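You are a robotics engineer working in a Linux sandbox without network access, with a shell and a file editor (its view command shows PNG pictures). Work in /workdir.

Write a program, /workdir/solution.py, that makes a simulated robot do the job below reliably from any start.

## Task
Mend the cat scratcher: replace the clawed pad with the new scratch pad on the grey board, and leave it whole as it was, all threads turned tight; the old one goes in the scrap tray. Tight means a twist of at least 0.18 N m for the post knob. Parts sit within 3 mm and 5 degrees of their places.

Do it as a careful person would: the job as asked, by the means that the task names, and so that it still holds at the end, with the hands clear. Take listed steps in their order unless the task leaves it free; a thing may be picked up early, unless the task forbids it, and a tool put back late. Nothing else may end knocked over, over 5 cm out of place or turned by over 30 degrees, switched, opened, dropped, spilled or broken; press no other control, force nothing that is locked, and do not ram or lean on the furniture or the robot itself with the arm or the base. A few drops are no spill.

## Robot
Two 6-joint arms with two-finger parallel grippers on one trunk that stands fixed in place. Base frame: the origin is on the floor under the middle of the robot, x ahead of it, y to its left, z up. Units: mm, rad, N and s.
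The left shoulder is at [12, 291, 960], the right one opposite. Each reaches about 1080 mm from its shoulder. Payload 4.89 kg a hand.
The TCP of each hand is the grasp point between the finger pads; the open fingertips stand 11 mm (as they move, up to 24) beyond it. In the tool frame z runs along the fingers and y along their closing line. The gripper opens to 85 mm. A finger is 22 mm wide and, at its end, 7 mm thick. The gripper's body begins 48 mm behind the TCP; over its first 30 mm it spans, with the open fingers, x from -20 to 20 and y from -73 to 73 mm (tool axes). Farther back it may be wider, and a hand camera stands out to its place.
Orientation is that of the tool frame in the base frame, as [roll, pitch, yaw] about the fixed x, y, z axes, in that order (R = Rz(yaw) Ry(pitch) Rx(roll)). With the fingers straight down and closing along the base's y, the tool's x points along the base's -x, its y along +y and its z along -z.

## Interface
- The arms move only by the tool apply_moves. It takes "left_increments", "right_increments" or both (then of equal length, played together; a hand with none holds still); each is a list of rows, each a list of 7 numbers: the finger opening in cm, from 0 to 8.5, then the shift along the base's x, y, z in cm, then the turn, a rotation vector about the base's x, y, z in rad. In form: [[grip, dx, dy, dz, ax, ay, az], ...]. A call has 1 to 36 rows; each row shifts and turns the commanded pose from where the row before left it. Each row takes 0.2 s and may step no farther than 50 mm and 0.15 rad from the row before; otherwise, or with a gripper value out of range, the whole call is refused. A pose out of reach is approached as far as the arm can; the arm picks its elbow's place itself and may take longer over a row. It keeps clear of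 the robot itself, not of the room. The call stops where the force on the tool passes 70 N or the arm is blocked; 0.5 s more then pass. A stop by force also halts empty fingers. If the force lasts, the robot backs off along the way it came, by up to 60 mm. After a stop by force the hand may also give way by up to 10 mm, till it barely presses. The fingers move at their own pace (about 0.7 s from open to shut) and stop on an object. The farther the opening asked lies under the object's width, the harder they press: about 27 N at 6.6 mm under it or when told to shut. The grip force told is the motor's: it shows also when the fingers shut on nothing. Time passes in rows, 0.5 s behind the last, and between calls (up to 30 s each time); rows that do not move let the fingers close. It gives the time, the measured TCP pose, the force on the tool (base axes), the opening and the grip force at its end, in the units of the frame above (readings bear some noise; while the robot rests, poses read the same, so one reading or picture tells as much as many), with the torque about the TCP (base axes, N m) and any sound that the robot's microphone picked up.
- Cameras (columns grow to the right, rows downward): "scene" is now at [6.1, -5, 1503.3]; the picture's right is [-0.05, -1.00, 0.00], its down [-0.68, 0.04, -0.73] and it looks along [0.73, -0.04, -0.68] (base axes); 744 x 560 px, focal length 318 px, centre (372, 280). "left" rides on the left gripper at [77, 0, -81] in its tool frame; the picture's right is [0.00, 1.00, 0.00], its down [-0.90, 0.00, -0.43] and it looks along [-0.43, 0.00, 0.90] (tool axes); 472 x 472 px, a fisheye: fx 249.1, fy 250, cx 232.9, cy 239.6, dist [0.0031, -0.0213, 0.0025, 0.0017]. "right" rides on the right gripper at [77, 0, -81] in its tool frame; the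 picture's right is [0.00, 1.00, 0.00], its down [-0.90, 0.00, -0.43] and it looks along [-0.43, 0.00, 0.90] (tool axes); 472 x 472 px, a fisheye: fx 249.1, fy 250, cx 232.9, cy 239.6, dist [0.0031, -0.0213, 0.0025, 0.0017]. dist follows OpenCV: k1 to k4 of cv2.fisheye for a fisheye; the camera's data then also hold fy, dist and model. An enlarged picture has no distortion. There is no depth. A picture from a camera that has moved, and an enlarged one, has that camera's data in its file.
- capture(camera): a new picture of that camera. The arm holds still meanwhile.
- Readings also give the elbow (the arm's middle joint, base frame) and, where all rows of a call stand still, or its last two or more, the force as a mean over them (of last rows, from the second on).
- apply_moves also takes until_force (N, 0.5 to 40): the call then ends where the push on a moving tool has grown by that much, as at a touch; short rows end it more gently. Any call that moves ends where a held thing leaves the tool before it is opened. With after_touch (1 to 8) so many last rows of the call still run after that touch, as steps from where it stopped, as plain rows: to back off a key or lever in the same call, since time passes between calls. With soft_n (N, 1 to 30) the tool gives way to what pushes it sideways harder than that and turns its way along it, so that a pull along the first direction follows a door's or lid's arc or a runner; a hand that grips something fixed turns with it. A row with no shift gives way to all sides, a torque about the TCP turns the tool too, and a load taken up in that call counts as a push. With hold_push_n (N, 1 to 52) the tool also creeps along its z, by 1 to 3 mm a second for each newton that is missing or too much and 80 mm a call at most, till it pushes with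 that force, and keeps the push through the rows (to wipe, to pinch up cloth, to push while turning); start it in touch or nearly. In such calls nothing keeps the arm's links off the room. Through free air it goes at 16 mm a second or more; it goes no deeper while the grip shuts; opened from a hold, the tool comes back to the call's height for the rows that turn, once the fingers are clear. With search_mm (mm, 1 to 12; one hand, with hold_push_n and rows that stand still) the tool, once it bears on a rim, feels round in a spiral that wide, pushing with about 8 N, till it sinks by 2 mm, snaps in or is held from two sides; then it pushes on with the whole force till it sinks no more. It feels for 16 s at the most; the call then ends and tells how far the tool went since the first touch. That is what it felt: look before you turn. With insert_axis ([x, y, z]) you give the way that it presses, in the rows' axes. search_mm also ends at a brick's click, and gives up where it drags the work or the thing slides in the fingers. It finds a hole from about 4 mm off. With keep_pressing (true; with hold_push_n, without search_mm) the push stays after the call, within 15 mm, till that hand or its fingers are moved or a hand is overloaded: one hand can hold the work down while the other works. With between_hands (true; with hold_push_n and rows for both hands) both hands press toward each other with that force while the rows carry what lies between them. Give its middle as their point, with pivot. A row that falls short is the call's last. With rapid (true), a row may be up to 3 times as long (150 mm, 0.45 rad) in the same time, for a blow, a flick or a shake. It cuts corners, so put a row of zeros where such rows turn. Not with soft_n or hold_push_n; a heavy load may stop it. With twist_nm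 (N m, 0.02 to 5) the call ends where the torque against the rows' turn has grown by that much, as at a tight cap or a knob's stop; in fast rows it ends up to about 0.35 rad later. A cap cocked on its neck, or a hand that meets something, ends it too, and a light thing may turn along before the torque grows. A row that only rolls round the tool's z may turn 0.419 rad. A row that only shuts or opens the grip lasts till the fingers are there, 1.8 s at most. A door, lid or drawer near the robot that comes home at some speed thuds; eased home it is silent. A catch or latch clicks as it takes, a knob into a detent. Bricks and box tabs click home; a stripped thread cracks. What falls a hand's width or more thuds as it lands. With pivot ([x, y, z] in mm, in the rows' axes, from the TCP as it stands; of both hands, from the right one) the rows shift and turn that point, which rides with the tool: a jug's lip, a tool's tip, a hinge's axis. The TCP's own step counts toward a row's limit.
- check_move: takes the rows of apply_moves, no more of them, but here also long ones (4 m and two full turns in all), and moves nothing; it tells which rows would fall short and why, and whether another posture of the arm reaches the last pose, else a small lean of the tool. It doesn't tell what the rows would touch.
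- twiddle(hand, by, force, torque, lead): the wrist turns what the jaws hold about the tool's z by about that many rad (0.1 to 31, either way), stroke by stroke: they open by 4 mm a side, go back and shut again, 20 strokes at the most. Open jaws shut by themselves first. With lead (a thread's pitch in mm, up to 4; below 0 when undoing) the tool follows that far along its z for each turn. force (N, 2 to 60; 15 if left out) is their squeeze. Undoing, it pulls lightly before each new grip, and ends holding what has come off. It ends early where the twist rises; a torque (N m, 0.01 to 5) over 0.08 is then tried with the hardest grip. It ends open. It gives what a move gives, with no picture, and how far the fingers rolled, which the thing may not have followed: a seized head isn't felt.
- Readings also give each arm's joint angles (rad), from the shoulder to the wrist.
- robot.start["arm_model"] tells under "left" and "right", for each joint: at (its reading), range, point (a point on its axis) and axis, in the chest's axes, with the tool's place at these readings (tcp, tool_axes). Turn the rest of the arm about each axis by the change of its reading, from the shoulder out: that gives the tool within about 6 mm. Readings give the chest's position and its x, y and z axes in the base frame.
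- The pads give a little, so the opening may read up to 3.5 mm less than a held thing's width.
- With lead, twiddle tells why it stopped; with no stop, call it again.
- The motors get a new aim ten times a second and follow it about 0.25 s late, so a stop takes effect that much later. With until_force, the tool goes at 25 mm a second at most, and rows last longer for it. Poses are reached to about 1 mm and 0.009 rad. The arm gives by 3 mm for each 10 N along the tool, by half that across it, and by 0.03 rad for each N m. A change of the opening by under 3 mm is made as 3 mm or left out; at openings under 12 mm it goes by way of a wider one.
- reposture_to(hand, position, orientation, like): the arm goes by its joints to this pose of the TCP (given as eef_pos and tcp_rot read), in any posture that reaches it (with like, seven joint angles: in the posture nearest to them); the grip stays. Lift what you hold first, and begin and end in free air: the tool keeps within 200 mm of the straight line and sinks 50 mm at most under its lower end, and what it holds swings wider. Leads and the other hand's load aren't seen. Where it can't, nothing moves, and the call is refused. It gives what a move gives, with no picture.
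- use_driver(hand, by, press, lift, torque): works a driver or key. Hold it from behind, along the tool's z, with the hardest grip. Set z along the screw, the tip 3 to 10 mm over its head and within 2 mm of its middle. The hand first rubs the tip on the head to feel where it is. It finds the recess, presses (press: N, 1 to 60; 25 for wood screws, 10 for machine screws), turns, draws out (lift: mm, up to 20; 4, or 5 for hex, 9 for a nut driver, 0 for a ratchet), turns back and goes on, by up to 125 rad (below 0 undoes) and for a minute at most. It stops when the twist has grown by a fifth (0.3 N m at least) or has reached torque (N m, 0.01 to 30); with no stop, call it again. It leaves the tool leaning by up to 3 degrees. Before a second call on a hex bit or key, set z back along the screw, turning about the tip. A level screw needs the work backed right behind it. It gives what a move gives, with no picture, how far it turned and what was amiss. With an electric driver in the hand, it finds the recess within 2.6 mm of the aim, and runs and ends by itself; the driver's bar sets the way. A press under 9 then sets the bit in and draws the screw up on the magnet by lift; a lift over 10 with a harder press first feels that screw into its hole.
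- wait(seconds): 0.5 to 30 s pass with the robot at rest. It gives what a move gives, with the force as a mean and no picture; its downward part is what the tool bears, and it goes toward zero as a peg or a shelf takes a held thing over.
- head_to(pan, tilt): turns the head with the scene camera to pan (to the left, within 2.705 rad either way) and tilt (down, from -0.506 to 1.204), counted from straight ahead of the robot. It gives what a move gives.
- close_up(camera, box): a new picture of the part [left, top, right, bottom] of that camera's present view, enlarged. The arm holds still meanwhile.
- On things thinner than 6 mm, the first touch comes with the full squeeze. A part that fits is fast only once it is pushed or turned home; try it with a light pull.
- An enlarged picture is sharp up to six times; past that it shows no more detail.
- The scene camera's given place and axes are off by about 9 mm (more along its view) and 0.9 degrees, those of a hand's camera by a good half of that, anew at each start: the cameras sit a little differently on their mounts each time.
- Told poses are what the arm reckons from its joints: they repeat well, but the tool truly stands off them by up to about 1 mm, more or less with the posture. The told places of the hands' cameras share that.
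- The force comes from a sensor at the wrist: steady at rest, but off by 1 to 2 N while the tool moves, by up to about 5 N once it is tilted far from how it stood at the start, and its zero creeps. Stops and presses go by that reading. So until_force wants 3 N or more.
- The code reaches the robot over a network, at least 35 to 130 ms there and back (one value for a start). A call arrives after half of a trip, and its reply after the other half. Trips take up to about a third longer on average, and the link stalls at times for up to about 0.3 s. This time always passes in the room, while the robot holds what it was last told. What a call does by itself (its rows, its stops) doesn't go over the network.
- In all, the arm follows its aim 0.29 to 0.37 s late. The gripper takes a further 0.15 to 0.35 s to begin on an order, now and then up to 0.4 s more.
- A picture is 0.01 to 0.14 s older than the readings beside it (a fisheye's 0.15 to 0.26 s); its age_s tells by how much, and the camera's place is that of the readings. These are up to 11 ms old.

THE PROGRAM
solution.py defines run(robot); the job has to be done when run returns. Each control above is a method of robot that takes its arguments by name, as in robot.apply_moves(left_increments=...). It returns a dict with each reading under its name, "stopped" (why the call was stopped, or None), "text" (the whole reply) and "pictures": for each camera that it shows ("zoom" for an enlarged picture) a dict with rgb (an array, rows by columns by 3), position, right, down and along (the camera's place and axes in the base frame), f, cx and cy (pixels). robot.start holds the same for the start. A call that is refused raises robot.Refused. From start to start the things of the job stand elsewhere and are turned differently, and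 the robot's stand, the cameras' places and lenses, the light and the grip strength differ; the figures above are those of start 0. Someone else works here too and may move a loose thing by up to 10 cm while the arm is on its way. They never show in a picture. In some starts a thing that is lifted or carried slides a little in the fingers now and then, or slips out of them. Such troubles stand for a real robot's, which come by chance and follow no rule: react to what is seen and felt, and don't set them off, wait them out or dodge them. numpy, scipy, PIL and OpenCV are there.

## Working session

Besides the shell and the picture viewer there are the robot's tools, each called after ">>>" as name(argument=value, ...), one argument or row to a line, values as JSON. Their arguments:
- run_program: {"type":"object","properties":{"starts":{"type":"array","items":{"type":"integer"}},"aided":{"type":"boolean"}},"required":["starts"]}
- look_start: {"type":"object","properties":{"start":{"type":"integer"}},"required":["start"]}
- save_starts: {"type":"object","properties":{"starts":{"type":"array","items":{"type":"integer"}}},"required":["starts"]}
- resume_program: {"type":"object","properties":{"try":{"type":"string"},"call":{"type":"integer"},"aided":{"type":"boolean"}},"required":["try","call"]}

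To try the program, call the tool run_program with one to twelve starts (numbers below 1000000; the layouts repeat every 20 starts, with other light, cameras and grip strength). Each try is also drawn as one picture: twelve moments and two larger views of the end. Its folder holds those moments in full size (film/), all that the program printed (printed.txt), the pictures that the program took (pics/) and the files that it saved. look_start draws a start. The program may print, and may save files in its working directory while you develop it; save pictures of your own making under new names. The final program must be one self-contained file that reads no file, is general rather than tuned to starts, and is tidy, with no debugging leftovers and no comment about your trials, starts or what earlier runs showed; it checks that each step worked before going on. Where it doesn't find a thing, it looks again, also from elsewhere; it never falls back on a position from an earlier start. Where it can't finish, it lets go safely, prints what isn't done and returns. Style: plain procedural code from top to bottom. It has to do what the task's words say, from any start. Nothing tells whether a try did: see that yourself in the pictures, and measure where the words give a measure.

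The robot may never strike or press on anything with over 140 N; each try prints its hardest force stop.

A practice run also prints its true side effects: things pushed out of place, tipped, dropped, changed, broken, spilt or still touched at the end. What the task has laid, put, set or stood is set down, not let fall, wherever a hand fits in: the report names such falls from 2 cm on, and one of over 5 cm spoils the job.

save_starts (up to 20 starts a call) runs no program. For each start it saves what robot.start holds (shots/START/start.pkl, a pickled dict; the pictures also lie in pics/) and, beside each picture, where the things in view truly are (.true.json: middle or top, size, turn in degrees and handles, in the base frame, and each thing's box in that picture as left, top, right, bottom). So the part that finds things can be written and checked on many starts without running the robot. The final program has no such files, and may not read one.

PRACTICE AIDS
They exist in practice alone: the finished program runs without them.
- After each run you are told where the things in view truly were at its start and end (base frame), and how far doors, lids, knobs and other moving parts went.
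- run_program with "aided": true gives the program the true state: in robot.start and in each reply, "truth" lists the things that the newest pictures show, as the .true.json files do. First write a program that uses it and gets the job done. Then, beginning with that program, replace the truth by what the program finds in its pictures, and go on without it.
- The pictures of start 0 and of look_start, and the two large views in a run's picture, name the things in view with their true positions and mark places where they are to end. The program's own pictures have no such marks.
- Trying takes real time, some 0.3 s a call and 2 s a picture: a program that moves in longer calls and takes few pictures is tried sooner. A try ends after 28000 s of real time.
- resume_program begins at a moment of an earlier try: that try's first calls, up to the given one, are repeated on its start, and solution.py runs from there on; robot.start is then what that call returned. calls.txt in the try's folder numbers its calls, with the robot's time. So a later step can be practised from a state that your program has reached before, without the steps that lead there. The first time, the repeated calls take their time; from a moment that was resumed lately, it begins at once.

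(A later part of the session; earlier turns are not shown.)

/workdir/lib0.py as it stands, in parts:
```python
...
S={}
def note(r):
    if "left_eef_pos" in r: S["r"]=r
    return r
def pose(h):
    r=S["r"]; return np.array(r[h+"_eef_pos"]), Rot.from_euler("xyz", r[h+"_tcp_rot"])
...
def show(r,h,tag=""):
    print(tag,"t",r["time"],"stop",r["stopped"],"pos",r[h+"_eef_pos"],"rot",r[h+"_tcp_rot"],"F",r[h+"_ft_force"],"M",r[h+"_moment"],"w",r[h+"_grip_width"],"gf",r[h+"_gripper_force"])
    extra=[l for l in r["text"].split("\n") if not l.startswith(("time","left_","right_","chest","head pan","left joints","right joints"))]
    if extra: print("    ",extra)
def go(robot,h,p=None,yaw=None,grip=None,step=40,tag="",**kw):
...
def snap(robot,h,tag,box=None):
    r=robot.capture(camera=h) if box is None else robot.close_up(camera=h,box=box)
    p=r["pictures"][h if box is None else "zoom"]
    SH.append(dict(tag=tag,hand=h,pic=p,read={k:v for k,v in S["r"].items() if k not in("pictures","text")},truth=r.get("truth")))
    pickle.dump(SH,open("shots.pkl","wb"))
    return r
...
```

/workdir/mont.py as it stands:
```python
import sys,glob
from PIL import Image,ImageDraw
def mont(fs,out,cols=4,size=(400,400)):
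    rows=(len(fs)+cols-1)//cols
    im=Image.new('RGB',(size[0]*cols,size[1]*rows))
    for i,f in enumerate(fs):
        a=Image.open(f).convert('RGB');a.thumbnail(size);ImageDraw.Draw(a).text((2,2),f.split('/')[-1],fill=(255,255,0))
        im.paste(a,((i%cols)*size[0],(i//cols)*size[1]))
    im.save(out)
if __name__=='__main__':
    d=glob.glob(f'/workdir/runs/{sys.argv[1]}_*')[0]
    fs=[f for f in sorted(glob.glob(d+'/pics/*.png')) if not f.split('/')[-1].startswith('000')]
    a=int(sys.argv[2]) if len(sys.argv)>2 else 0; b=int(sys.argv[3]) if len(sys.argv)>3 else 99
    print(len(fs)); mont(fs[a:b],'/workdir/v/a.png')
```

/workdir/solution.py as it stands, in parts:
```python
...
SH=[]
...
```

View /workdir/v/a.png

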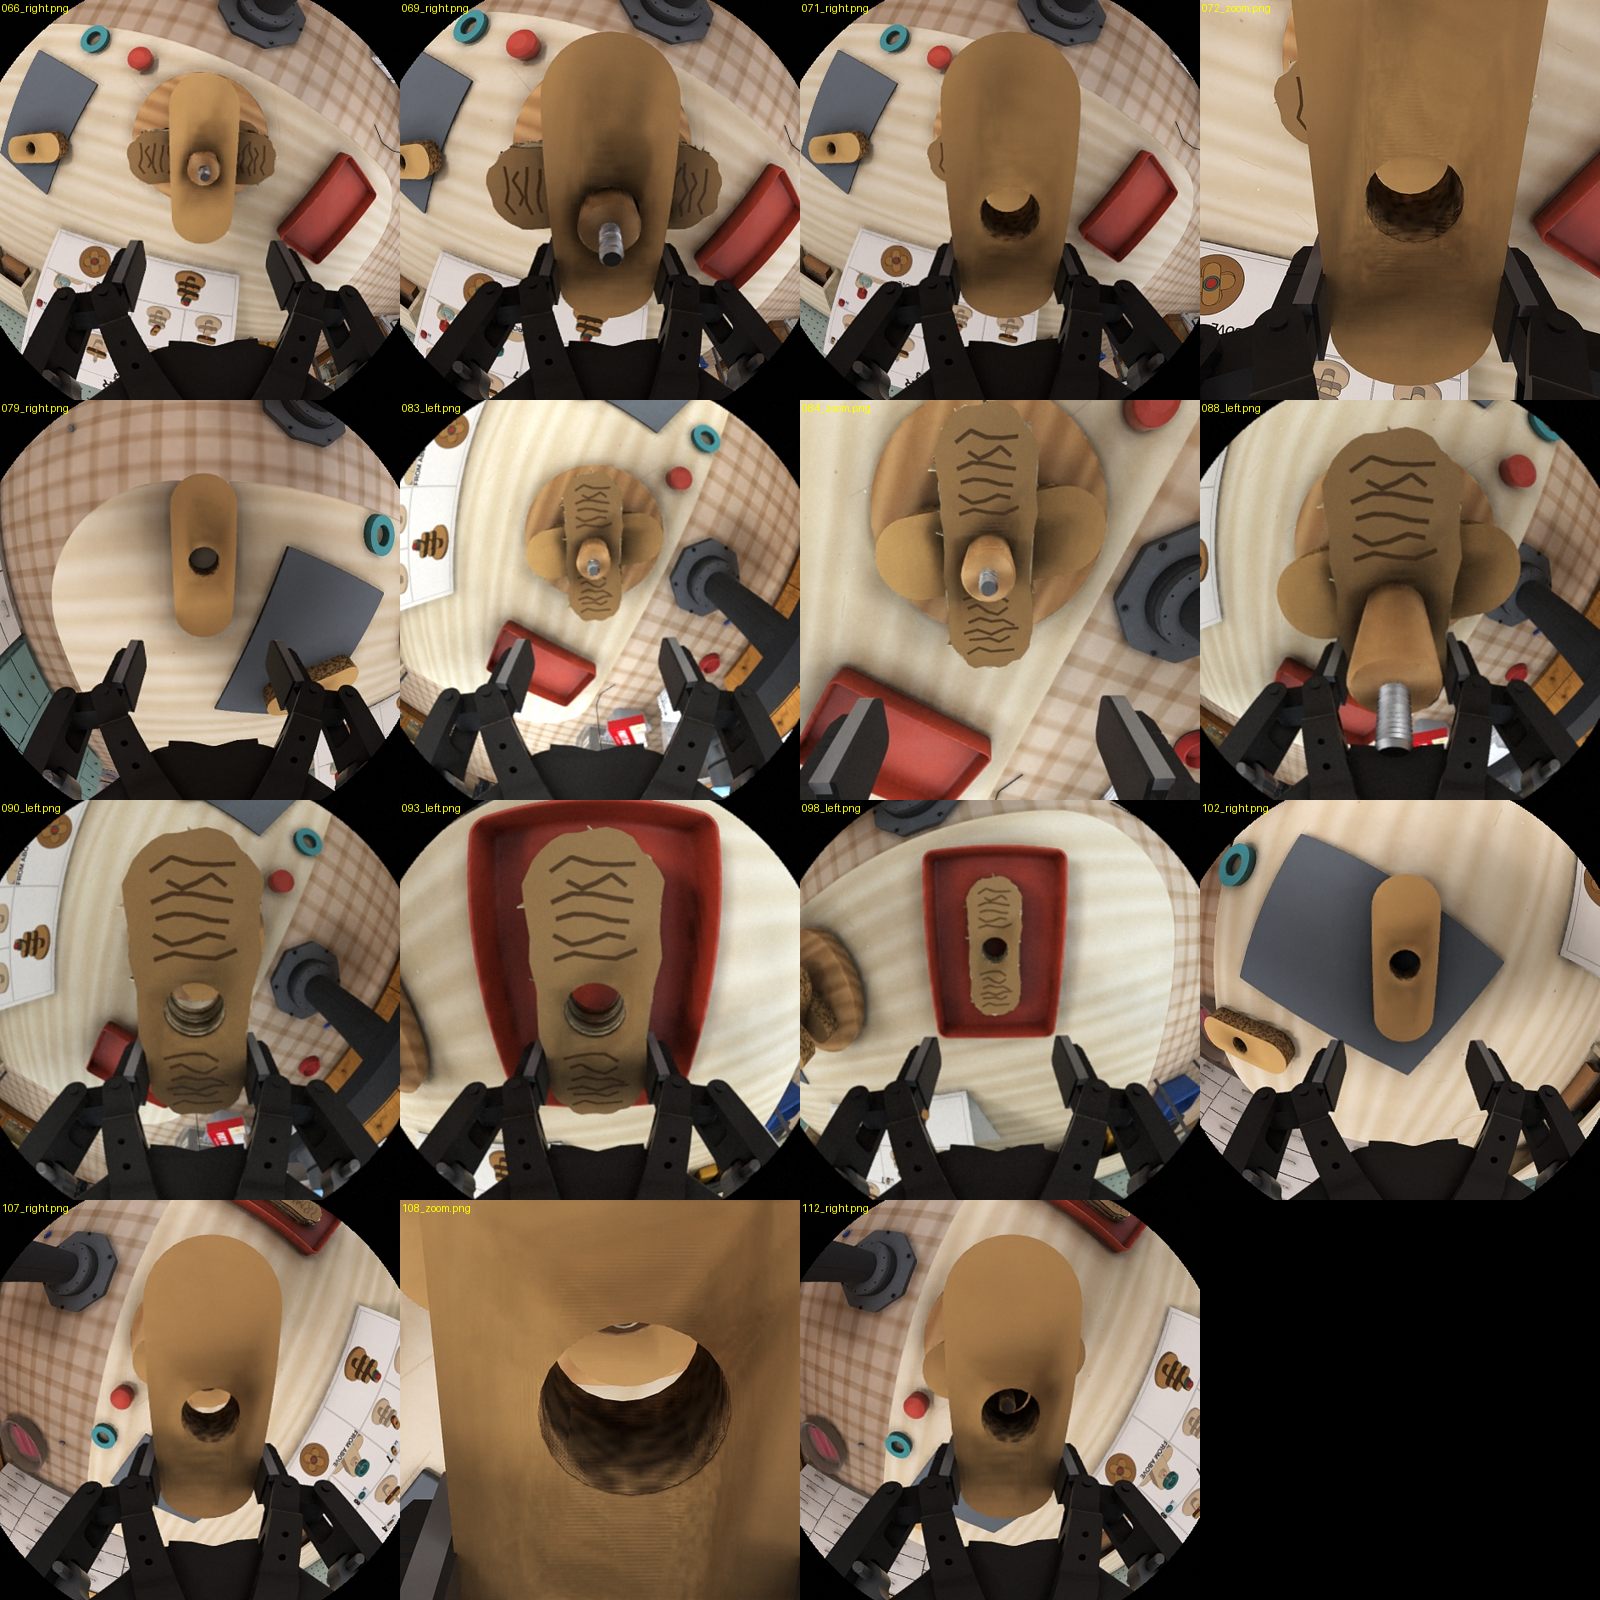

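```bash
cd /workdir; ls runs; tail -4 runs/006_start0/calls.txt
cat > body.py <<'EOF'
def tr(robot,h,tag,names,box=None):
    r=snap(robot,h,tag,box)
    print("   truth",[(t["name"],t["centre"],t["yaw"],t["tilt"]) for t in r["truth"] if "centre" in t and any(n in t["name"] for n in names) and t["centre"][2] not in (785,815,845)])
def u(a): return np.array([np.cos(a),np.sin(a)])
def still(robot,h,n,tag,**kw):
    r=note(robot.apply_moves(**{h+"_increments":[[S["g"+h]/10,0,0,0,0,0,0]]*n},**kw)); show(r,h,tag); return r
def run(robot):
    note(robot.start); h="right"; post=np.array([728,-63.]); S["gright"]=44
    note(robot.wait(seconds=0.5))
    still(robot,h,10,"search",hold_push_n=10,search_mm=4)
    tr(robot,h,"searched",["pad"])
    p,R=pose(h)
    go(robot,h,[p[0],p[1],875],step=4,until_force=8,tag="down")
    tr(robot,h,"down",["pad"])
    go(robot,h,grip=70,tag="open")
    p,R=pose(h)
    go(robot,h,[p[0],p[1],1000],step=20)
    tr(robot,h,"new placed",["pad"])
    # top pad
    a=0; g=np.array([664,-520])+35*u(a)
    go(robot,h,[*g,1000],a,grip=75)
    go(robot,h,[*g,766],a)
    go(robot,h,grip=40,tag="grip")
    go(robot,h,[*g,1000],a)
    a=np.radians(22); g=post+35*u(a)+[-1,2]
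    go(robot,h,[*g,985],a)
    go(robot,h,[*g,900],a,step=4,until_force=20,tag="thread 20 N")
    tr(robot,h,"top on",["pad"])
    p,R=pose(h)
    if p[2]>925:
        go(robot,h,[p[0],p[1],910],step=2,soft_n=2,tag="soft")
        tr(robot,h,"top on",["pad"])
    go(robot,h,grip=70,tag="open")
    p,R=pose(h)
    go(robot,h,[p[0],p[1],1000],step=20)
    # collar
    go(robot,h,[620,-300,1000],0,grip=75)
    go(robot,h,[620,-300,764],0)
    go(robot,h,grip=38,tag="grip")
    go(robot,h,[620,-300,1000],0)
    go(robot,h,[*post,985],0.38)
    go(robot,h,[*post,930],0.38,step=4,until_force=8,tag="collar")
    go(robot,h,grip=70,tag="open")
    go(robot,h,[*post,1020],0.38,step=20)
    tr(robot,h,"collar on",["pad","collar"])
    go(robot,h,[639,-200,1020],0,grip=65)
    go(robot,h,[639,-200,766],0)
    go(robot,h,grip=25,tag="grip")
    go(robot,h,[639,-200,1020],0)
    go(robot,h,[*post,990],0)
    tr(robot,h,"knob over",["knob"])
    go(robot,h,[*post,955],0,step=2,until_force=5,tag="knob touch")
    tr(robot,h,"knob touch",["knob"])
EOF
cat lib0.py body.py > solution.py
```

```text
002_start0
003_start0
004_start0
005_start0
006_start0
93 335.4 s close_up
94 336.3 s apply_moves
95 338.9 s apply_moves
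96 339.0 s capture
```

>>> resume_program(
  try="006_start0",
  call=95,
  aided=true,
)

```text
start 0: the program ran to its end; ended at 414 s after 34 calls; force stops 0; side effects: cs knob is still touched; picture: runs/007_start0/film.png
truly, at the start (base frame, mm): scratcher base middle [728.0, -63.0, 844.0], turned -88.0 degrees; scratch pad middle [728.0, -63.0, 785.0], turned -148.0 degrees; scratch pad middle [728.0, -63.0, 815.0], turned -58.0 degrees; scratch pad middle [728.0, -63.0, 845.0], turned -148.0 degrees; scratch pad middle [838.0, -358.0, 761.0], turned -72.0 degrees; scratch pad middle [728.0, -63.0, 905.0], turned -158.0 degrees; post collar middle [728.0, -63.0, 927.0], turned -88.0 degrees; post knob middle [728.0, -63.0, 949.0], turned -88.0 degrees; clawed pad middle [728.0, -63.0, 875.0], turned -68.0 degrees; scrap top [744.0, 232.0, 744.0], turned -102.0 degrees
truly, at the end (base frame, mm): scratcher base middle [727.0, -62.0, 844.0], turned -87.0 degrees; scratch pad middle [728.0, -62.0, 785.0], turned -148.0 degrees; scratch pad middle [728.0, -62.0, 815.0], turned -58.0 degrees; scratch pad middle [728.0, -62.0, 845.0], turned -148.0 degrees; scratch pad middle [728.0, -63.0, 875.0], turned -66.0 degrees; scratch pad middle [727.0, -62.0, 905.0], turned -158.0 degrees; post collar middle [728.0, -63.0, 927.0], turned -83.0 degrees; post knob middle [733.0, -64.0, 964.0], turned -84.0 degrees; clawed pad middle [745.0, 231.0, 759.0], turned 168.0 degrees; scrap top [744.0, 232.0, 744.0], turned -102.0 degrees; scrap tray middle [744.0, 232.0, 757.0], turned -102.0 degrees; scratcher leaflet middle [1081.0, -66.0, 873.0], turned -83.0 degrees; grey board middle [795.0, -380.0, 743.0], turned -105.0 degrees
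0.002, 3.14] F [-0.3, -0.1, 0.3] M [0.01, -0.05, 0.0] w 50.0 gf 27.1
 t 390.7 stop None pos [620.0, -300.6, 1000.6] rot [-3.14, -0.005, 3.14] F [-0.3, 0.3, 0.0] M [-0.04, -0.05, -0.01] w 50.0 gf 27.6
 t 393.6 stop None pos [728.3, -64.1, 985.1] rot [-3.136, 0.002, -2.756] F [-0.3, -0.2, 0.2] M [0.03, -0.04, 0.0] w 50.0 gf 27.2
collar t 396.9 stop stopped in row 14 (right hand): the force on the tool changed by as much as was asked; the commanded pose now lies on the row's line, as far along as the tool got pos [728.3, -63.1, 944.2] rot [3.14, 0.006, -2.765] F [-0.7, -0.3, 2.0] M [0.09, -0.14, 0.0] w 50.0 gf 26.9
     ["stopped in row 14 (right hand): the force on the tool changed by as much as was asked; the commanded pose now lies on the row's line, as far along as the tool got"]
open t 399.1 stop None pos [728.3, -62.0, 943.0] rot [3.14, 0.006, -2.765] F [-0.6, -0.4, 1.0] M [0.05, -0.09, 0.01] w 70.4 gf 0.0
 t 400.6 stop None pos [727.6, -63.2, 1020.2] rot [3.136, -0.003, -2.765] F [-1.0, -0.1, 0.1] M [0.02, -0.15, 0.0] w 70.4 gf 0.0
   truth [('scratch pad', [728.0, -63.0, 875.0], -66.0, 0), ('scratch pad', [727.0, -62.0, 905.0], -158.0, 0), ('post collar', [728.0, -63.0, 927.0], -83.0, 0), ('clawed pad', [745.0, 231.0, 759.0], 168.0, 0)]
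 t 402.3 stop None pos [638.8, -200.4, 1020.3] rot [3.14, 0.004, -3.14] F [0.0, 0.2, 0.6] M [-0.03, -0.01, -0.01] w 65.5 gf 0.0
 t 404.4 stop None pos [639.3, -199.7, 766.0] rot [-3.138, -0.004, -3.138] F [-0.5, -0.8, 1.1] M [-0.01, -0.07, -0.01] w 65.5 gf 0.1
grip t 405.9 stop None pos [639.3, -199.8, 765.8] rot [-3.14, -0.004, -3.138] F [-0.5, 0.1, 0.5] M [0.0, -0.07, 0.0] w 37.6 gf 26.5
 t 407.9 stop None pos [638.7, -199.3, 1020.5] rot [-3.138, -0.005, -3.138] F [-0.1, -0.3, -0.4] M [0.04, -0.02, -0.01] w 37.6 gf 26.8
 t 410.5 stop None pos [729.0, -63.2, 989.6] rot [3.14, 0.002, 3.136] F [-1.1, 0.1, 0.1] M [-0.01, -0.17, 0.01] w 37.6 gf 26.8
   truth [('post knob', [734.0, -63.0, 980.0], -84.0, 1)]
knob touch t 413.5 stop stopped in row 12 (right hand): the force on the tool changed by as much as was asked; the commanded pose now lies on the row's line, as far along as the tool got pos [727.8, -63.8, 974.2] rot [3.14, 0.004, 3.138] F [-0.4, 0.7, 1.2] M [-0.03, -0.06, 0.01] w 37.6 gf 26.5
     ["stopped in row 12 (right hand): the force on the tool changed by as much as was asked; the commanded pose now lies on the row's line, as far along as the tool got"]
   truth [('post knob', [733.0, -64.0, 964.0], -84.0, 0)]
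```

```bash
cd /workdir; cat > pr.sh <<'EOF'
#!/bin/bash
grep -v "^     \[\"stopped in" /workdir/runs/$1*/printed.txt | sed 's/the force on the tool changed by.*got//' | grep -v "^ t " | cut -c1-${2:-300}
EOF
chmod +x pr.sh; ./pr.sh 007; tail -3 runs/007*/calls.txt
```

```text
search t 356.4 stop stopped in row 10 (right hand): it sank and bears again, or is held from two sides; the commanded pose is now the measured one pos [742.0, -96.2, 885.2] rot [3.134, -0.005, 1.997] F [-0.6, 3.5, 0.1] M [-0.14, -0.05, -0.03] w 52.7 gf 22.2
     ['the right tool went since the first touch: [-0.6, -1.3, -0.3]', 'stopped in row 10 (right hand): it sank and bears again, or is held from two sides; the commanded pose is now the measured one']
   truth [('scratch pad', [728.0, -64.0, 876.0], -66.0, 1), ('scratch pad', [664.0, -520.0, 755.0], -179.0, 0), ('clawed pad', [745.0, 231.0, 759.0], 168.0, 0)]
down t 357.6 stop stopped in row 3 (right hand):  pos [742.0, -95.0, 884.6] rot [3.131, -0.004, 1.997] F [-0.3, 2.7, 1.4] M [-0.03, -0.09, -0.04] w 52.7 gf 21.9
   truth [('scratch pad', [728.0, -63.0, 875.0], -66.0, 0), ('scratch pad', [664.0, -520.0, 755.0], -179.0, 0), ('clawed pad', [745.0, 231.0, 759.0], 168.0, 0)]
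open t 358.9 stop None pos [742.7, -97.3, 884.7] rot [3.131, -0.004, 1.997] F [-0.5, -0.1, 0.2] M [0.02, -0.07, 0.01] w 70.0 gf 0.0
   truth [('scratch pad', [728.0, -63.0, 875.0], -66.0, 0), ('scratch pad', [664.0, -520.0, 755.0], -179.0, 0), ('clawed pad', [745.0, 231.0, 759.0], 168.0, 0)]
grip t 368.0 stop None pos [699.8, -519.9, 766.2] rot [-3.138, -0.002, 3.141] F [0.4, 0.1, 1.8] M [-0.02, -0.07, -0.01] w 53.3 gf 26.6
thread 20 N t 378.9 stop stopped in row 22 (right hand):  pos [759.9, -48.7, 914.5] rot [-3.138, 0.002, -2.758] F [-1.2, -1.2, 2.2] M [0.06, -0.13, 0.04] w 52.7 gf 27.2
   truth [('scratch pad', [728.0, -63.0, 875.0], -66.0, 0), ('scratch pad', [728.0, -62.0, 905.0], -158.0, 1), ('clawed pad', [745.0, 231.0, 759.0], 168.0, 0)]
open t 381.3 stop None pos [758.4, -48.6, 913.0] rot [-3.138, 0.002, -2.758] F [-0.6, -0.4, 0.4] M [0.07, -0.1, 0.01] w 70.0 gf 0.0
grip t 388.8 stop None pos [620.1, -299.7, 763.9] rot [3.136, -0.002, 3.14] F [-0.3, -0.1, 0.3] M [0.01, -0.05, 0.0] w 50.0 gf 27.1
collar t 396.9 stop stopped in row 14 (right hand):  pos [728.3, -63.1, 944.2] rot [3.14, 0.006, -2.765] F [-0.7, -0.3, 2.0] M [0.09, -0.14, 0.0] w 50.0 gf 26.9
open t 399.1 stop None pos [728.3, -62.0, 943.0] rot [3.14, 0.006, -2.765] F [-0.6, -0.4, 1.0] M [0.05, -0.09, 0.01] w 70.4 gf 0.0
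   truth [('scratch pad', [728.0, -63.0, 875.0], -66.0, 0), ('scratch pad', [727.0, -62.0, 905.0], -158.0, 0), ('post collar', [728.0, -63.0, 927.0], -83.0, 0), ('clawed pad', [745.0, 231.0, 759.0], 168.0, 0)]
grip t 405.9 stop None pos [639.3, -199.8, 765.8] rot [-3.14, -0.004, -3.138] F [-0.5, 0.1, 0.5] M [0.0, -0.07, 0.0] w 37.6 gf 26.5
   truth [('post knob', [734.0, -63.0, 980.0], -84.0, 1)]
knob touch t 413.5 stop stopped in row 12 (right hand):  pos [727.8, -63.8, 974.2] rot [3.14, 0.004, 3.138] F [-0.4, 0.7, 1.2] M [-0.03, -0.06, 0.01] w 37.6 gf 26.5
   truth [('post knob', [733.0, -64.0, 964.0], -84.0, 0)]
127 410.6 s capture
128 413.5 s apply_moves
129 413.5 s capture
```

```bash
cd /workdir; python3 mont.py 007
cat > body.py <<'EOF'
def tr(robot,h,tag,names,box=None):
    r=snap(robot,h,tag,box)
    print("   truth",[(t["name"],t["centre"],t["yaw"],t["tilt"]) for t in r["truth"] if "centre" in t and any(n in t["name"] for n in names) and t["centre"][2] not in (785,815,845)])
def u(a): return np.array([np.cos(a),np.sin(a)])
def still(robot,h,n,tag,**kw):
    r=note(robot.apply_moves(**{h+"_increments":[[S["g"+h]/10,0,0,0,0,0,0]]*n},**kw)); show(r,h,tag); return r
def run(robot):
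    note(robot.start); h="right"; post=np.array([727.5,-62.4]); S["gright"]=25
    note(robot.wait(seconds=0.5))
    g=post-[5.2,0]
    go(robot,h,[*g,985],0)
    go(robot,h,[*g,985],0)
    tr(robot,h,"knob over",["knob"])
    go(robot,h,[*g,955],0,step=2,until_force=5,tag="knob touch")
    tr(robot,h,"knob touch",["knob"])
    go(robot,h,grip=60,tag="open")
    tr(robot,h,"knob free",["knob"])
    p,R=pose(h)
    go(robot,h,[*post,p[2]],0)
    go(robot,h,grip=25,tag="grip")
    tr(robot,h,"regripped",["knob"])
    for i in range(3):
        r=note(robot.twiddle(hand=h,by=31,force=20,lead=1.25,torque=0.25)); show(r,h,"twiddle")
        tr(robot,h,"tw",["knob","pad","base","collar"])
        if r["stopped"]: break
EOF
cat lib0.py body.py > solution.py
```

```text
7
```

View /workdir/v/a.png

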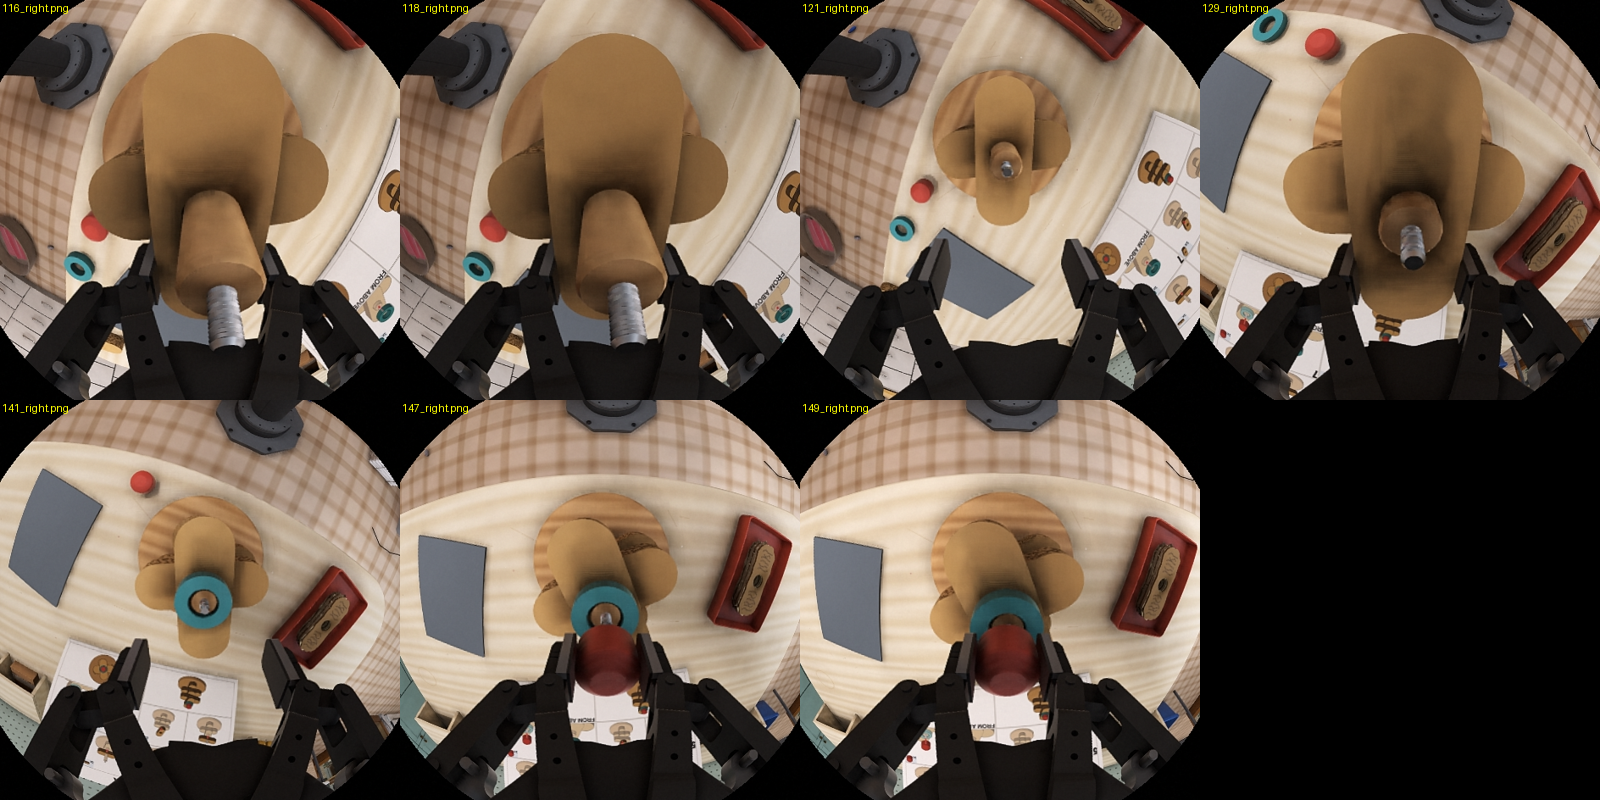

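>>> resume_program(
  try="007_start0",
  call=126,
  aided=true,
)

```text
start 0: the program ran to its end; ended at 592 s after 17 calls; force stops 0; side effects: none; picture: runs/008_start0/film.png
truly, at the start (base frame, mm): scratcher base middle [728.0, -63.0, 844.0], turned -88.0 degrees; scratch pad middle [728.0, -63.0, 785.0], turned -148.0 degrees; scratch pad middle [728.0, -63.0, 815.0], turned -58.0 degrees; scratch pad middle [728.0, -63.0, 845.0], turned -148.0 degrees; scratch pad middle [838.0, -358.0, 761.0], turned -72.0 degrees; scratch pad middle [728.0, -63.0, 905.0], turned -158.0 degrees; post collar middle [728.0, -63.0, 927.0], turned -88.0 degrees; post knob middle [728.0, -63.0, 949.0], turned -88.0 degrees; clawed pad middle [728.0, -63.0, 875.0], turned -68.0 degrees; scrap top [744.0, 232.0, 744.0], turned -102.0 degrees
truly, at the end (base frame, mm): scratcher base middle [727.0, -62.0, 844.0], turned -89.0 degrees; scratch pad middle [728.0, -62.0, 785.0], turned -150.0 degrees; scratch pad middle [728.0, -62.0, 815.0], turned -60.0 degrees; scratch pad middle [728.0, -62.0, 845.0], turned -149.0 degrees; scratch pad middle [728.0, -63.0, 875.0], turned -67.0 degrees; scratch pad middle [727.0, -62.0, 905.0], turned -159.0 degrees; post collar middle [728.0, -63.0, 927.0], turned -85.0 degrees; post knob middle [727.0, -62.0, 949.0], turned -109.0 degrees; clawed pad middle [745.0, 231.0, 759.0], turned 168.0 degrees; scrap top [744.0, 232.0, 744.0], turned -102.0 degrees; scrap tray middle [744.0, 232.0, 757.0], turned -102.0 degrees; scratcher leaflet middle [1081.0, -66.0, 873.0], turned -83.0 degrees; grey board middle [795.0, -380.0, 743.0], turned -105.0 degrees
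 the commanded pose now lies on the row's line, as far along as the tool got pos [722.0, -62.6, 967.2] rot [3.14, 0.0, -3.138] F [-0.7, -0.4, 0.2] M [-0.03, -0.11, -0.02] w 37.6 gf 26.6
     ["stopped in row 10 (right hand): the force on the tool changed by as much as was asked; the commanded pose now lies on the row's line, as far along as the tool got"]
   truth [('post knob', [727.0, -62.0, 957.0], -84.0, 0)]
open t 418.2 stop None pos [722.0, -62.6, 967.2] rot [3.14, 0.0, -3.138] F [-0.7, -0.1, 0.0] M [0.02, -0.11, 0.0] w 59.6 gf 0.1
   truth [('post knob', [727.0, -62.0, 957.0], -84.0, 0)]
 t 419.2 stop None pos [727.9, -62.4, 967.2] rot [3.14, 0.0, 3.136] F [-0.7, 0.1, 0.2] M [-0.02, -0.11, 0.0] w 59.6 gf 0.2
grip t 420.6 stop None pos [727.9, -62.3, 967.3] rot [3.138, 0.0, 3.136] F [-0.9, 0.8, 0.4] M [-0.01, -0.14, -0.01] w 37.6 gf 26.5
   truth [('post knob', [727.0, -62.0, 957.0], -84.0, 0)]
twiddle t 487.8 stop None pos [727.1, -62.3, 964.3] rot [3.135, 0.002, 0.868] F [-0.4, 0.0, -0.1] M [0.01, -0.07, 0.0] w 56.9 gf 0.1
     ['fingers rolled: 17.977', 'strokes: 7']
   truth [('scratcher base', [727.0, -62.0, 844.0], -87.0, 0), ('scratch pad', [728.0, -63.0, 875.0], -66.0, 0), ('scratch pad', [727.0, -62.0, 905.0], -158.0, 0), ('post collar', [728.0, -63.0, 927.0], -83.0, 0), ('post knob', [727.0, -62.0, 953.0], -32.0, 0), ('clawed pad', [745.0, 231.0, 759.0], 168.0, 0)]
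twiddle t 554.3 stop None pos [727.9, -62.4, 961.6] rot [-3.138, 0.003, 0.864] F [-0.8, -0.3, -0.2] M [0.04, -0.11, 0.0] w 56.3 gf 0.1
     ['fingers rolled: 15.708', 'strokes: 6']
   truth [('scratcher base', [727.0, -62.0, 844.0], -87.0, 0), ('scratch pad', [728.0, -63.0, 875.0], -66.0, 0), ('scratch pad', [727.0, -62.0, 905.0], -158.0, 0), ('post collar', [728.0, -63.0, 927.0], -83.0, 0), ('post knob', [727.0, -62.0, 950.0], 152.0, 0), ('clawed pad', [745.0, 231.0, 759.0], 168.0, 0)]
twiddle t 591.8 stop the twist at the wrist rose to the torque asked for pos [727.4, -62.3, 961.5] rot [-3.138, -0.005, -2.648] F [-0.2, -0.2, 0.4] M [0.03, -0.04, 0.0] w 55.3 gf 0.0
     ['fingers rolled: 4.416', 'strokes: 4', 'stopped: the twist at the wrist rose to the torque asked for']
   truth [('scratcher base', [727.0, -62.0, 844.0], -89.0, 0), ('scratch pad', [728.0, -63.0, 875.0], -67.0, 0), ('scratch pad', [727.0, -62.0, 905.0], -159.0, 0), ('post collar', [728.0, -63.0, 927.0], -85.0, 0), ('post knob', [727.0, -62.0, 949.0], -109.0, 0), ('clawed pad', [745.0, 231.0, 759.0], 168.0, 0)]
```

```bash
cd /workdir; ./pr.sh 008 400; tail -22 runs/008*/calls.txt
```

```text
   truth [('post knob', [727.0, -62.0, 974.0], -84.0, 1)]
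knob touch t 416.9 stop stopped in row 10 (right hand):  pos [722.0, -62.6, 967.2] rot [3.14, 0.0, -3.138] F [-0.7, -0.4, 0.2] M [-0.03, -0.11, -0.02] w 37.6 gf 26.6
   truth [('post knob', [727.0, -62.0, 957.0], -84.0, 0)]
open t 418.2 stop None pos [722.0, -62.6, 967.2] rot [3.14, 0.0, -3.138] F [-0.7, -0.1, 0.0] M [0.02, -0.11, 0.0] w 59.6 gf 0.1
   truth [('post knob', [727.0, -62.0, 957.0], -84.0, 0)]
grip t 420.6 stop None pos [727.9, -62.3, 967.3] rot [3.138, 0.0, 3.136] F [-0.9, 0.8, 0.4] M [-0.01, -0.14, -0.01] w 37.6 gf 26.5
   truth [('post knob', [727.0, -62.0, 957.0], -84.0, 0)]
twiddle t 487.8 stop None pos [727.1, -62.3, 964.3] rot [3.135, 0.002, 0.868] F [-0.4, 0.0, -0.1] M [0.01, -0.07, 0.0] w 56.9 gf 0.1
     ['fingers rolled: 17.977', 'strokes: 7']
   truth [('scratcher base', [727.0, -62.0, 844.0], -87.0, 0), ('scratch pad', [728.0, -63.0, 875.0], -66.0, 0), ('scratch pad', [727.0, -62.0, 905.0], -158.0, 0), ('post collar', [728.0, -63.0, 927.0], -83.0, 0), ('post knob', [727.0, -62.0, 953.0], -32.0, 0), ('clawed pad', [745.0, 231.0, 759.0], 168.0, 0)]
twiddle t 554.3 stop None pos [727.9, -62.4, 961.6] rot [-3.138, 0.003, 0.864] F [-0.8, -0.3, -0.2] M [0.04, -0.11, 0.0] w 56.3 gf 0.1
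     ['fingers rolled: 15.708', 'strokes: 6']
   truth [('scratcher base', [727.0, -62.0, 844.0], -87.0, 0), ('scratch pad', [728.0, -63.0, 875.0], -66.0, 0), ('scratch pad', [727.0, -62.0, 905.0], -158.0, 0), ('post collar', [728.0, -63.0, 927.0], -83.0, 0), ('post knob', [727.0, -62.0, 950.0], 152.0, 0), ('clawed pad', [745.0, 231.0, 759.0], 168.0, 0)]
twiddle t 591.8 stop the twist at the wrist rose to the torque asked for pos [727.4, -62.3, 961.5] rot [-3.138, -0.005, -2.648] F [-0.2, -0.2, 0.4] M [0.03, -0.04, 0.0] w 55.3 gf 0.0
     ['fingers rolled: 4.416', 'strokes: 4', 'stopped: the twist at the wrist rose to the torque asked for']
   truth [('scratcher base', [727.0, -62.0, 844.0], -89.0, 0), ('scratch pad', [728.0, -63.0, 875.0], -67.0, 0), ('scratch pad', [727.0, -62.0, 905.0], -159.0, 0), ('post collar', [728.0, -63.0, 927.0], -85.0, 0), ('post knob', [727.0, -62.0, 949.0], -109.0, 0), ('clawed pad', [745.0, 231.0, 759.0], 168.0, 0)]
122 402.3 s apply_moves
123 404.4 s apply_moves
124 405.9 s apply_moves
125 407.9 s apply_moves
126 410.5 s apply_moves
127 411.6 s wait
128 413.3 s apply_moves
129 414.2 s apply_moves
130 414.2 s capture
131 416.9 s apply_moves
132 416.9 s capture
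133 418.2 s apply_moves
134 418.3 s capture
135 419.2 s apply_moves
136 420.6 s apply_moves
137 420.7 s capture
138 487.8 s twiddle
139 487.8 s capture
140 554.3 s twiddle
141 554.3 s capture
142 591.8 s twiddle
143 591.8 s capture
```

```bash
cd /workdir; cat > aided.py <<'EOF'
import numpy as np, pickle, cv2
from scipy.spatial.transform import Rotation as Rot
S={"gleft":85,"gright":85}; SH=[]; SIDE={"left":1,"right":-1}
def note(r):
    if "left_eef_pos" in r: S["r"]=r
    if r.get("truth"): S["truth"]=r["truth"]
    if "sound" in r.get("text",""): print("SOUND",r["time"],[l for l in r["text"].split("\n") if "sound" in l])
    return r
def pose(h):
    r=S["r"]; return np.array(r[h+"_eef_pos"]), Rot.from_euler("xyz", r[h+"_tcp_rot"])
def down(yaw): return Rot.from_euler("xyz",[np.pi,0,np.pi+yaw])
def u(a): return np.array([np.cos(a),np.sin(a)])
def wrap(a,p=2*np.pi): return (a+p/2)%p-p/2
def az(h,p):
    d=np.array(p[:2])-[60,420*SIDE[h]]
    return np.arctan2(d[1],d[0])+SIDE[h]*np.arcsin(133/np.linalg.norm(d))
def spare(h,p,z):
    return np.hypot(np.sqrt(816**2-(z+242-960)**2)+100,133)-np.linalg.norm(np.array(p[:2])-[60,420*SIDE[h]])
def yaw_of(h):
    p,R=pose(h); y=R.as_matrix()[:,1]; a=az(h,p)
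    return a+wrap(np.arctan2(-y[0],y[1])-a)
def show(r,h,tag=""):
    print(tag,"t",r["time"],"stop",(r["stopped"] or "")[:90],"pos",r[h+"_eef_pos"],"F",r[h+"_ft_force"],"M",r[h+"_moment"],"w",r[h+"_grip_width"],"gf",r[h+"_gripper_force"])
def go(h,p=None,yaw=None,grip=None,step=40,tag="",tilt=np.zeros(3),settle=0,**kw):
    p0,R0=pose(h)
    if grip is not None: S["g"+h]=grip
    g=S["g"+h]
    p=p0 if p is None else np.array(p,float)
    y0=yaw_of(h)
    y1=y0 if yaw is None else az(h,p)+wrap(yaw-az(h,p))
    t0=(R0*down(y0).inv()).as_rotvec(); t1=t0 if yaw is None else np.array(tilt)
    n=int(max(1,np.ceil(np.linalg.norm(p-p0)/step),np.ceil((abs(y1-y0)+np.linalg.norm(t1-t0))/0.14)))
    Rs=[Rot.from_rotvec(t0+(t1-t0)*i/n)*down(y0+(y1-y0)*i/n) for i in range(n+1)]
    rows=[[g/10,*((p-p0)/n/10),*(Rs[i+1]*Rs[i].inv()).as_rotvec()] for i in range(n)]+[[g/10,0,0,0,0,0,0]]*settle
    for i in range(0,len(rows),36):
        r=note(S["robot"].apply_moves(**{h+"_increments":[[float(v) for v in x] for x in rows[i:i+36]]},**kw))
        if r["stopped"]: break
    if tag or r["stopped"]: show(r,h,tag)
    e=np.linalg.norm(pose(h)[0]-p)
    if e>3 and not r["stopped"]: print("SHORT",h,p,pose(h)[0],r["text"][-300:])
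    if S.get("held"): watch(h)
    return r
def trim(h,p,yaw):
    for i in range(3):
        go(h,p,yaw,settle=1); e=pose(h)[0]-p
        if np.linalg.norm(e[:2])<0.35: break
    print("   trim",i,e.round(1))
def project(pic,P):
    c=(np.array(P)-pic["position"])@np.array([pic["right"],pic["down"],pic["along"]]).T
    r=np.hypot(c[0],c[1]); th=np.arctan2(r,c[2])
    return np.array([pic["cx"],pic["cy"]])+pic["f"]*c[:2]/r*(th if "dist" in pic else np.tan(th))
def keep(r,h,key,tag):
    p=dict(r["pictures"][key]); note(r)
    p["rgb"]=cv2.imencode(".png",p["rgb"])[1]
    SH.append(dict(tag=tag,hand=h,pic=p,read={k:v for k,v in S["r"].items() if k not in("pictures","text","truth")},truth=r.get("truth")))
    return r["pictures"][key]
def snap(h,tag): return keep(S["robot"].capture(camera=h),h,h,tag)
def zoom(h,tag,P,rad):
    p,R=pose(h); M=R.as_matrix()
    cam=dict(position=p+M@[77,0,-81],right=M@[0,1,0],down=M@[-.903,0,-.43],along=M@[-.43,0,.903],f=249,cx=236,cy=236,dist=0)
    c=project(cam,P); s=249*np.arctan(rad/np.linalg.norm(cam["position"]-P))
    box=[int(np.clip(v,0,471)) for v in (c[0]-s,c[1]-s,c[0]+s,c[1]+s)]
    return keep(S["robot"].close_up(camera=h,box=box),h,"zoom",tag)
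def get(name,near=None):
    T=[t for t in S["truth"] if t["name"]==name]
    if not T: return None
    return T[0] if near is None else min(T,key=lambda t:np.linalg.norm(np.array(t["centre"])-near))
def watch(h):
    p,R=pose(h); t=get(S["held"],p)
    if t: print("      held",S["held"],"t",S["r"]["time"],"tcp",p.round(),"in tool",R.inv().apply(np.array(t["centre"])-p).round(1),"tilt",t["tilt"],"w",S["r"][h+"_grip_width"])
def home(h): 
    p,_=pose(h)
    if p[2]<1000 : go(h,[p[0],p[1],1000])
    go(h,[400,600*SIDE[h],1060],0.5*SIDE[h],grip=85)
def use(h):
    o="left" if h=="right" else "right"
    if abs(pose(o)[0][1])<580 or pose(o)[0][0]>420: home(o)
DIM={"post knob":(38,11,0),"post collar":(52,17,0),"scratch pad":(54,11,35),"clawed pad":(54,11,35)}
def pick_yaw(h,c,a,off):
    c=np.array(c[:2]); ks=[a+k*np.pi for k in range(-3,4) if abs(a+k*np.pi-az(h,c))<2.75]
    return max(ks,key=lambda k:min(spare(h,c+off*u(k),985),30)-abs(k)*0.1)
def pick(h,name,near,onpost=False):
    use(h); w,dz,off=DIM[name]; t=get(name,near) if get(name,near) and np.linalg.norm(np.array(get(name,near)["centre"])-near)<160 else S["known"][name]
    for i in range(3):
        c=np.array(t["centre"],float); a=pick_yaw(h,c,np.radians(t["yaw"]),off) if off else az(h,c)
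        g=c[:2]+off*u(a)
        go(h,[*g,1000],a,grip=85,settle=2)
        if not onpost: go(h,[*g,c[2]+100],a,settle=2)
        snap(h,"look "+name); t2=get(name,c); zoom(h,"look "+name,np.array(t2["centre"],float),100 if off else 45)
        if np.linalg.norm(np.array(t2["centre"])-c)<3: break
        print("MOVED",name,c,t2); t=t2
    go(h,[*g,c[2]+dz],a,step=20,grip=w+22)
    snap(h,"at "+name); t3=get(name,c)
    if np.linalg.norm(np.array(t3["centre"])-c)>3: print("MOVED LATE",name,c,t3)
    go(h,grip=w-14,tag="grip "+name); S["held"]=name
    go(h,[*g,985 if onpost else c[2]+60],step=10,settle=2); snap(h,"held "+name); watch(h)
    if not onpost: go(h,[*g,990],a)
def place(h,c,a):
    name=S["held"]; w,dz,off=DIM[name]; a=pick_yaw(h,c,a,off) if off else az(h,c); g=np.array(c[:2])+off*u(a)
    go(h,[*g,990],a); go(h,[*g,c[2]+dz+25],a,settle=2); snap(h,"held low "+name); watch(h)
    go(h,[*g,c[2]+dz-15],a,step=3,until_force=4,tag="set "+name); S["held"]=None
    go(h,grip=w+16); go(h,[*g,c[2]+100],settle=2); snap(h,"parked "+name); S["known"][name]=get(name,np.array(c)); go(h,[*g,1000])
def mount(h,z,a):
    name=S["held"]; w,dz,off=DIM[name]; post=S["post"]; a=pick_yaw(h,post,a,off) if off else az(h,post); g=post+off*u(a)
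    zc=990 if off or "collar" in name else 1000
    side=u(a+np.pi/2)*80 if off else u(a)*35
    if off and spare(h,g+side,zc)<spare(h,g-side,zc): side=-side
    if not off: side=u(a+np.pi/2)*55
    go(h,[*(g+side),zc],a,settle=2); snap(h,"side "+name); post=S["post"]=np.array(get("scratcher base")["centre"][:2]); zoom(h,"stud",np.array([*post,940]),30)
    g=post+off*u(a); go(h,[*g,zc],a,settle=2); snap(h,"held over "+name); t=get(name,pose(h)[0])
    if not off: zoom(h,"held over "+name,np.array(t["centre"],float),42)
    g=pose(h)[0][:2]+post-t["centre"][:2]; trim(h,np.array([*g,zc-5]),a)
    dzz=pose(h)[0][2]+5-t["centre"][2]
    p=pose(h)[0]; go(h,[p[0],p[1],z+dzz-6],step=4,until_force=10,tag="mount "+name)
    if pose(h)[0][2]>z+dzz+4:
        r=note(S["robot"].apply_moves(**{h+"_increments":[[S["g"+h]/10,0,0,0,0,0,0]]*5},hold_push_n=8,search_mm=4)); show(r,h,"SEARCH")
    S["held"]=None; go(h,grip=w+16)
    if "knob" not in name:
        p=pose(h)[0]; go(h,[p[0],p[1],990],step=20,settle=2); snap(h,"mounted "+name); zoom(h,"mounted "+name,np.array([*post,z]),110 if off else 45)
def spot(h,rad,others,both=False):
    best=None
    for x in range(620,960,10):
        for y in range(-500,500,10):
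            p=np.array([x,y]); 
            if spare(h,p,990)<40 or (both and min(spare(k,p,990) for k in SIDE)<5): continue
            cl=[x-590,560-abs(y),np.linalg.norm(p-S["post"])-135]
            for c,a,hx,hy in others:
                d=p-c[:2]; q=np.abs([d@u(a),d@u(a+np.pi/2)])-[hx,hy]; cl.append(np.linalg.norm(np.maximum(q,0))+min(q.max(),0))
            s=min(min(cl)-rad,15)-0.02*np.linalg.norm(p-S["post"])
            if best is None or s>best[0]: best=(s,p)
    return best[1]
def run(robot):
    S["robot"]=robot; note(robot.start); S["known"]={}
    try: job(robot)
    finally: pickle.dump(SH,open("shots.pkl","wb"))
def job(robot):
    home("left"); home("right"); note(robot.head_to(pan=0,tilt=0.75))
    sc=snap("scene","scene")
    c=project(sc,[800,0,780]); s=sc["f"]*0.72
    keep(robot.close_up(camera="scene",box=[int(c[0]-s),int(c[1]-s*.75),int(c[0]+s),int(c[1]+s*.75)]),"scene","zoom","scene zoom")
    post=S["post"]=np.array(get("post knob")["centre"][:2]); tray=get("scrap"); new=get("scratch pad",np.array([780,-300,760])); S["known"]["new"]=new
    main=max(SIDE,key=lambda h:spare(h,post,1000)-SIDE[h]*15)
    for h in sorted(SIDE,key=lambda h:h==main):
        use(h); a=az(h,post); back=max(0,12-spare(h,post,1005)); d=post-[60,420*SIDE[h]]; d=d/np.linalg.norm(d); g=post-back*d
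        K=np.array([*post,945.])
        for tag,p,y,tilt in [("far",[*(post-(back+70)*d),1060],a,0),("tilt",[*g,1015],a,0.5),("m",[*g,1005],a-2.2,0),("p",[*g,1005],a+2.2,0),("z",[*g,1005],a,0)]:
            go(h,p,y,tilt=np.array([d[1],-d[0],0])*tilt,settle=2)
            if tag in("far","z"): snap(h,"cal "+tag)
            zoom(h,"cal "+tag,K,48)
    h=main; post=S["post"]=np.array(get("post knob")["centre"][:2])
    T={t["name"]:t for t in S["truth"]}
    others=[(np.array(tray["top"]),np.radians(tray["yaw"]),70,105)]
    if "grey board" in T: others.append((np.array(T["grey board"]["centre"]),np.radians(T["grey board"]["yaw"]),90,125))
    others.append((np.array(new["centre"]),np.radians(new["yaw"]),85,40))
    spots={}
    for name,rad in [("scratch pad",75),("post collar",40),("post knob",35)]:
        spots[name]=spot(h,rad,others); others.append((spots[name],0,rad,rad))
    print("main",main,spots)
    a=az(h,post); trim(h,np.array([*post,990]),a); go(h,[*post,960],a,step=15,grip=58)
    for i in range(4):
        r=note(robot.twiddle(hand=h,by=-31,force=20,lead=-1.25)); show(r,h,"undo")
        if r["stopped"]: break
    S["g"+h]=24; S["held"]="post knob"; p=pose(h)[0]; go(h,[p[0],p[1],1000],step=10,settle=2); snap(h,"held post knob"); watch(h)
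    place(h,[*spots["post knob"],755],0)
    pick(h,"post collar",np.array([*post,927]),True); place(h,[*spots["post collar"],747],0)
    y5=np.radians(get("scratch pad",np.array([*post,905]))["yaw"])
    pick(h,"scratch pad",np.array([*post,905]),True); place(h,[*spots["scratch pad"],755],0); top=S["known"]["scratch pad"]
    y4=y5+np.pi/2
    ok=lambda k:spare(k,post+35*u(pick_yaw(k,post,y4,35)),1000)>3
    k="left" if ok("left") else "right"; S["known"]["clawed pad"]=dict(centre=[*post,875],yaw=np.degrees(y4))
    pick(k,"clawed pad",np.array([*post,875]),True)
    if k=="right":
        p=spot(k,70,others,True); place(k,[*p,755],np.pi/2); pick("left","clawed pad",np.array([*p,755]))
    place("left",[*tray["top"][:2],759],np.radians(tray["yaw"]+90))
    S["known"]["scratch pad"]=new; S["truth"]=[new]
    pick("right","scratch pad",np.array(new["centre"])); k="right"
    if not ok("right"):
        p=spot(k,70,others,True); place(k,[*p,755],np.pi/2); k="left"; pick(k,"scratch pad",np.array([*p,755]))
    mount(k,875,y4)
    S["truth"]=[top]; pick(h,"scratch pad",np.array(top["centre"])); mount(h,905,y5)
    pick(h,"post collar",np.array(S["known"]["post collar"]["centre"])); mount(h,927,0)
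    pick(h,"post knob",np.array(S["known"]["post knob"]["centre"])); mount(h,957,0)
    snap(h,"knob seated"); trim(h,np.array([*get("post knob")["centre"][:2],968]),az(h,post))
    for i in range(4):
        r=note(robot.twiddle(hand=h,by=31,force=20,lead=1.25,torque=0.2)); show(r,h,"do up")
        if r["stopped"]: break
    p=pose(h)[0]; go(h,p,az(h,p)+0.7); go(h,grip=24,settle=2,tag="regrip"); snap(h,"knob tight")
    print([(t["name"],t["yaw"]) for t in S["truth"] if t["name"] in("post knob","scratcher base")])
    go(h,p-[0,0,3],settle=2,tag="press")
    for i in range(12):
        r=note(robot.apply_moves(**{h+"_increments":[[2.4,0,0,0,0,0,-0.04]]+[[2.4,0,0,0,0,0,0]]*3}))
        print("  tq",round(yaw_of(h),3),r[h+"_moment"],r[h+"_ft_force"],[(t["name"],t["yaw"]) for t in S["truth"] if t["name"] in("post knob","scratcher base")])
        if abs(r[h+"_moment"][2])>0.33: break
    go(h,grip=60); go(h,[p[0],p[1],1005],settle=2); snap(h,"final"); home(h)
EOF
cp aided.py solution.py
```

```text
(no output)
```

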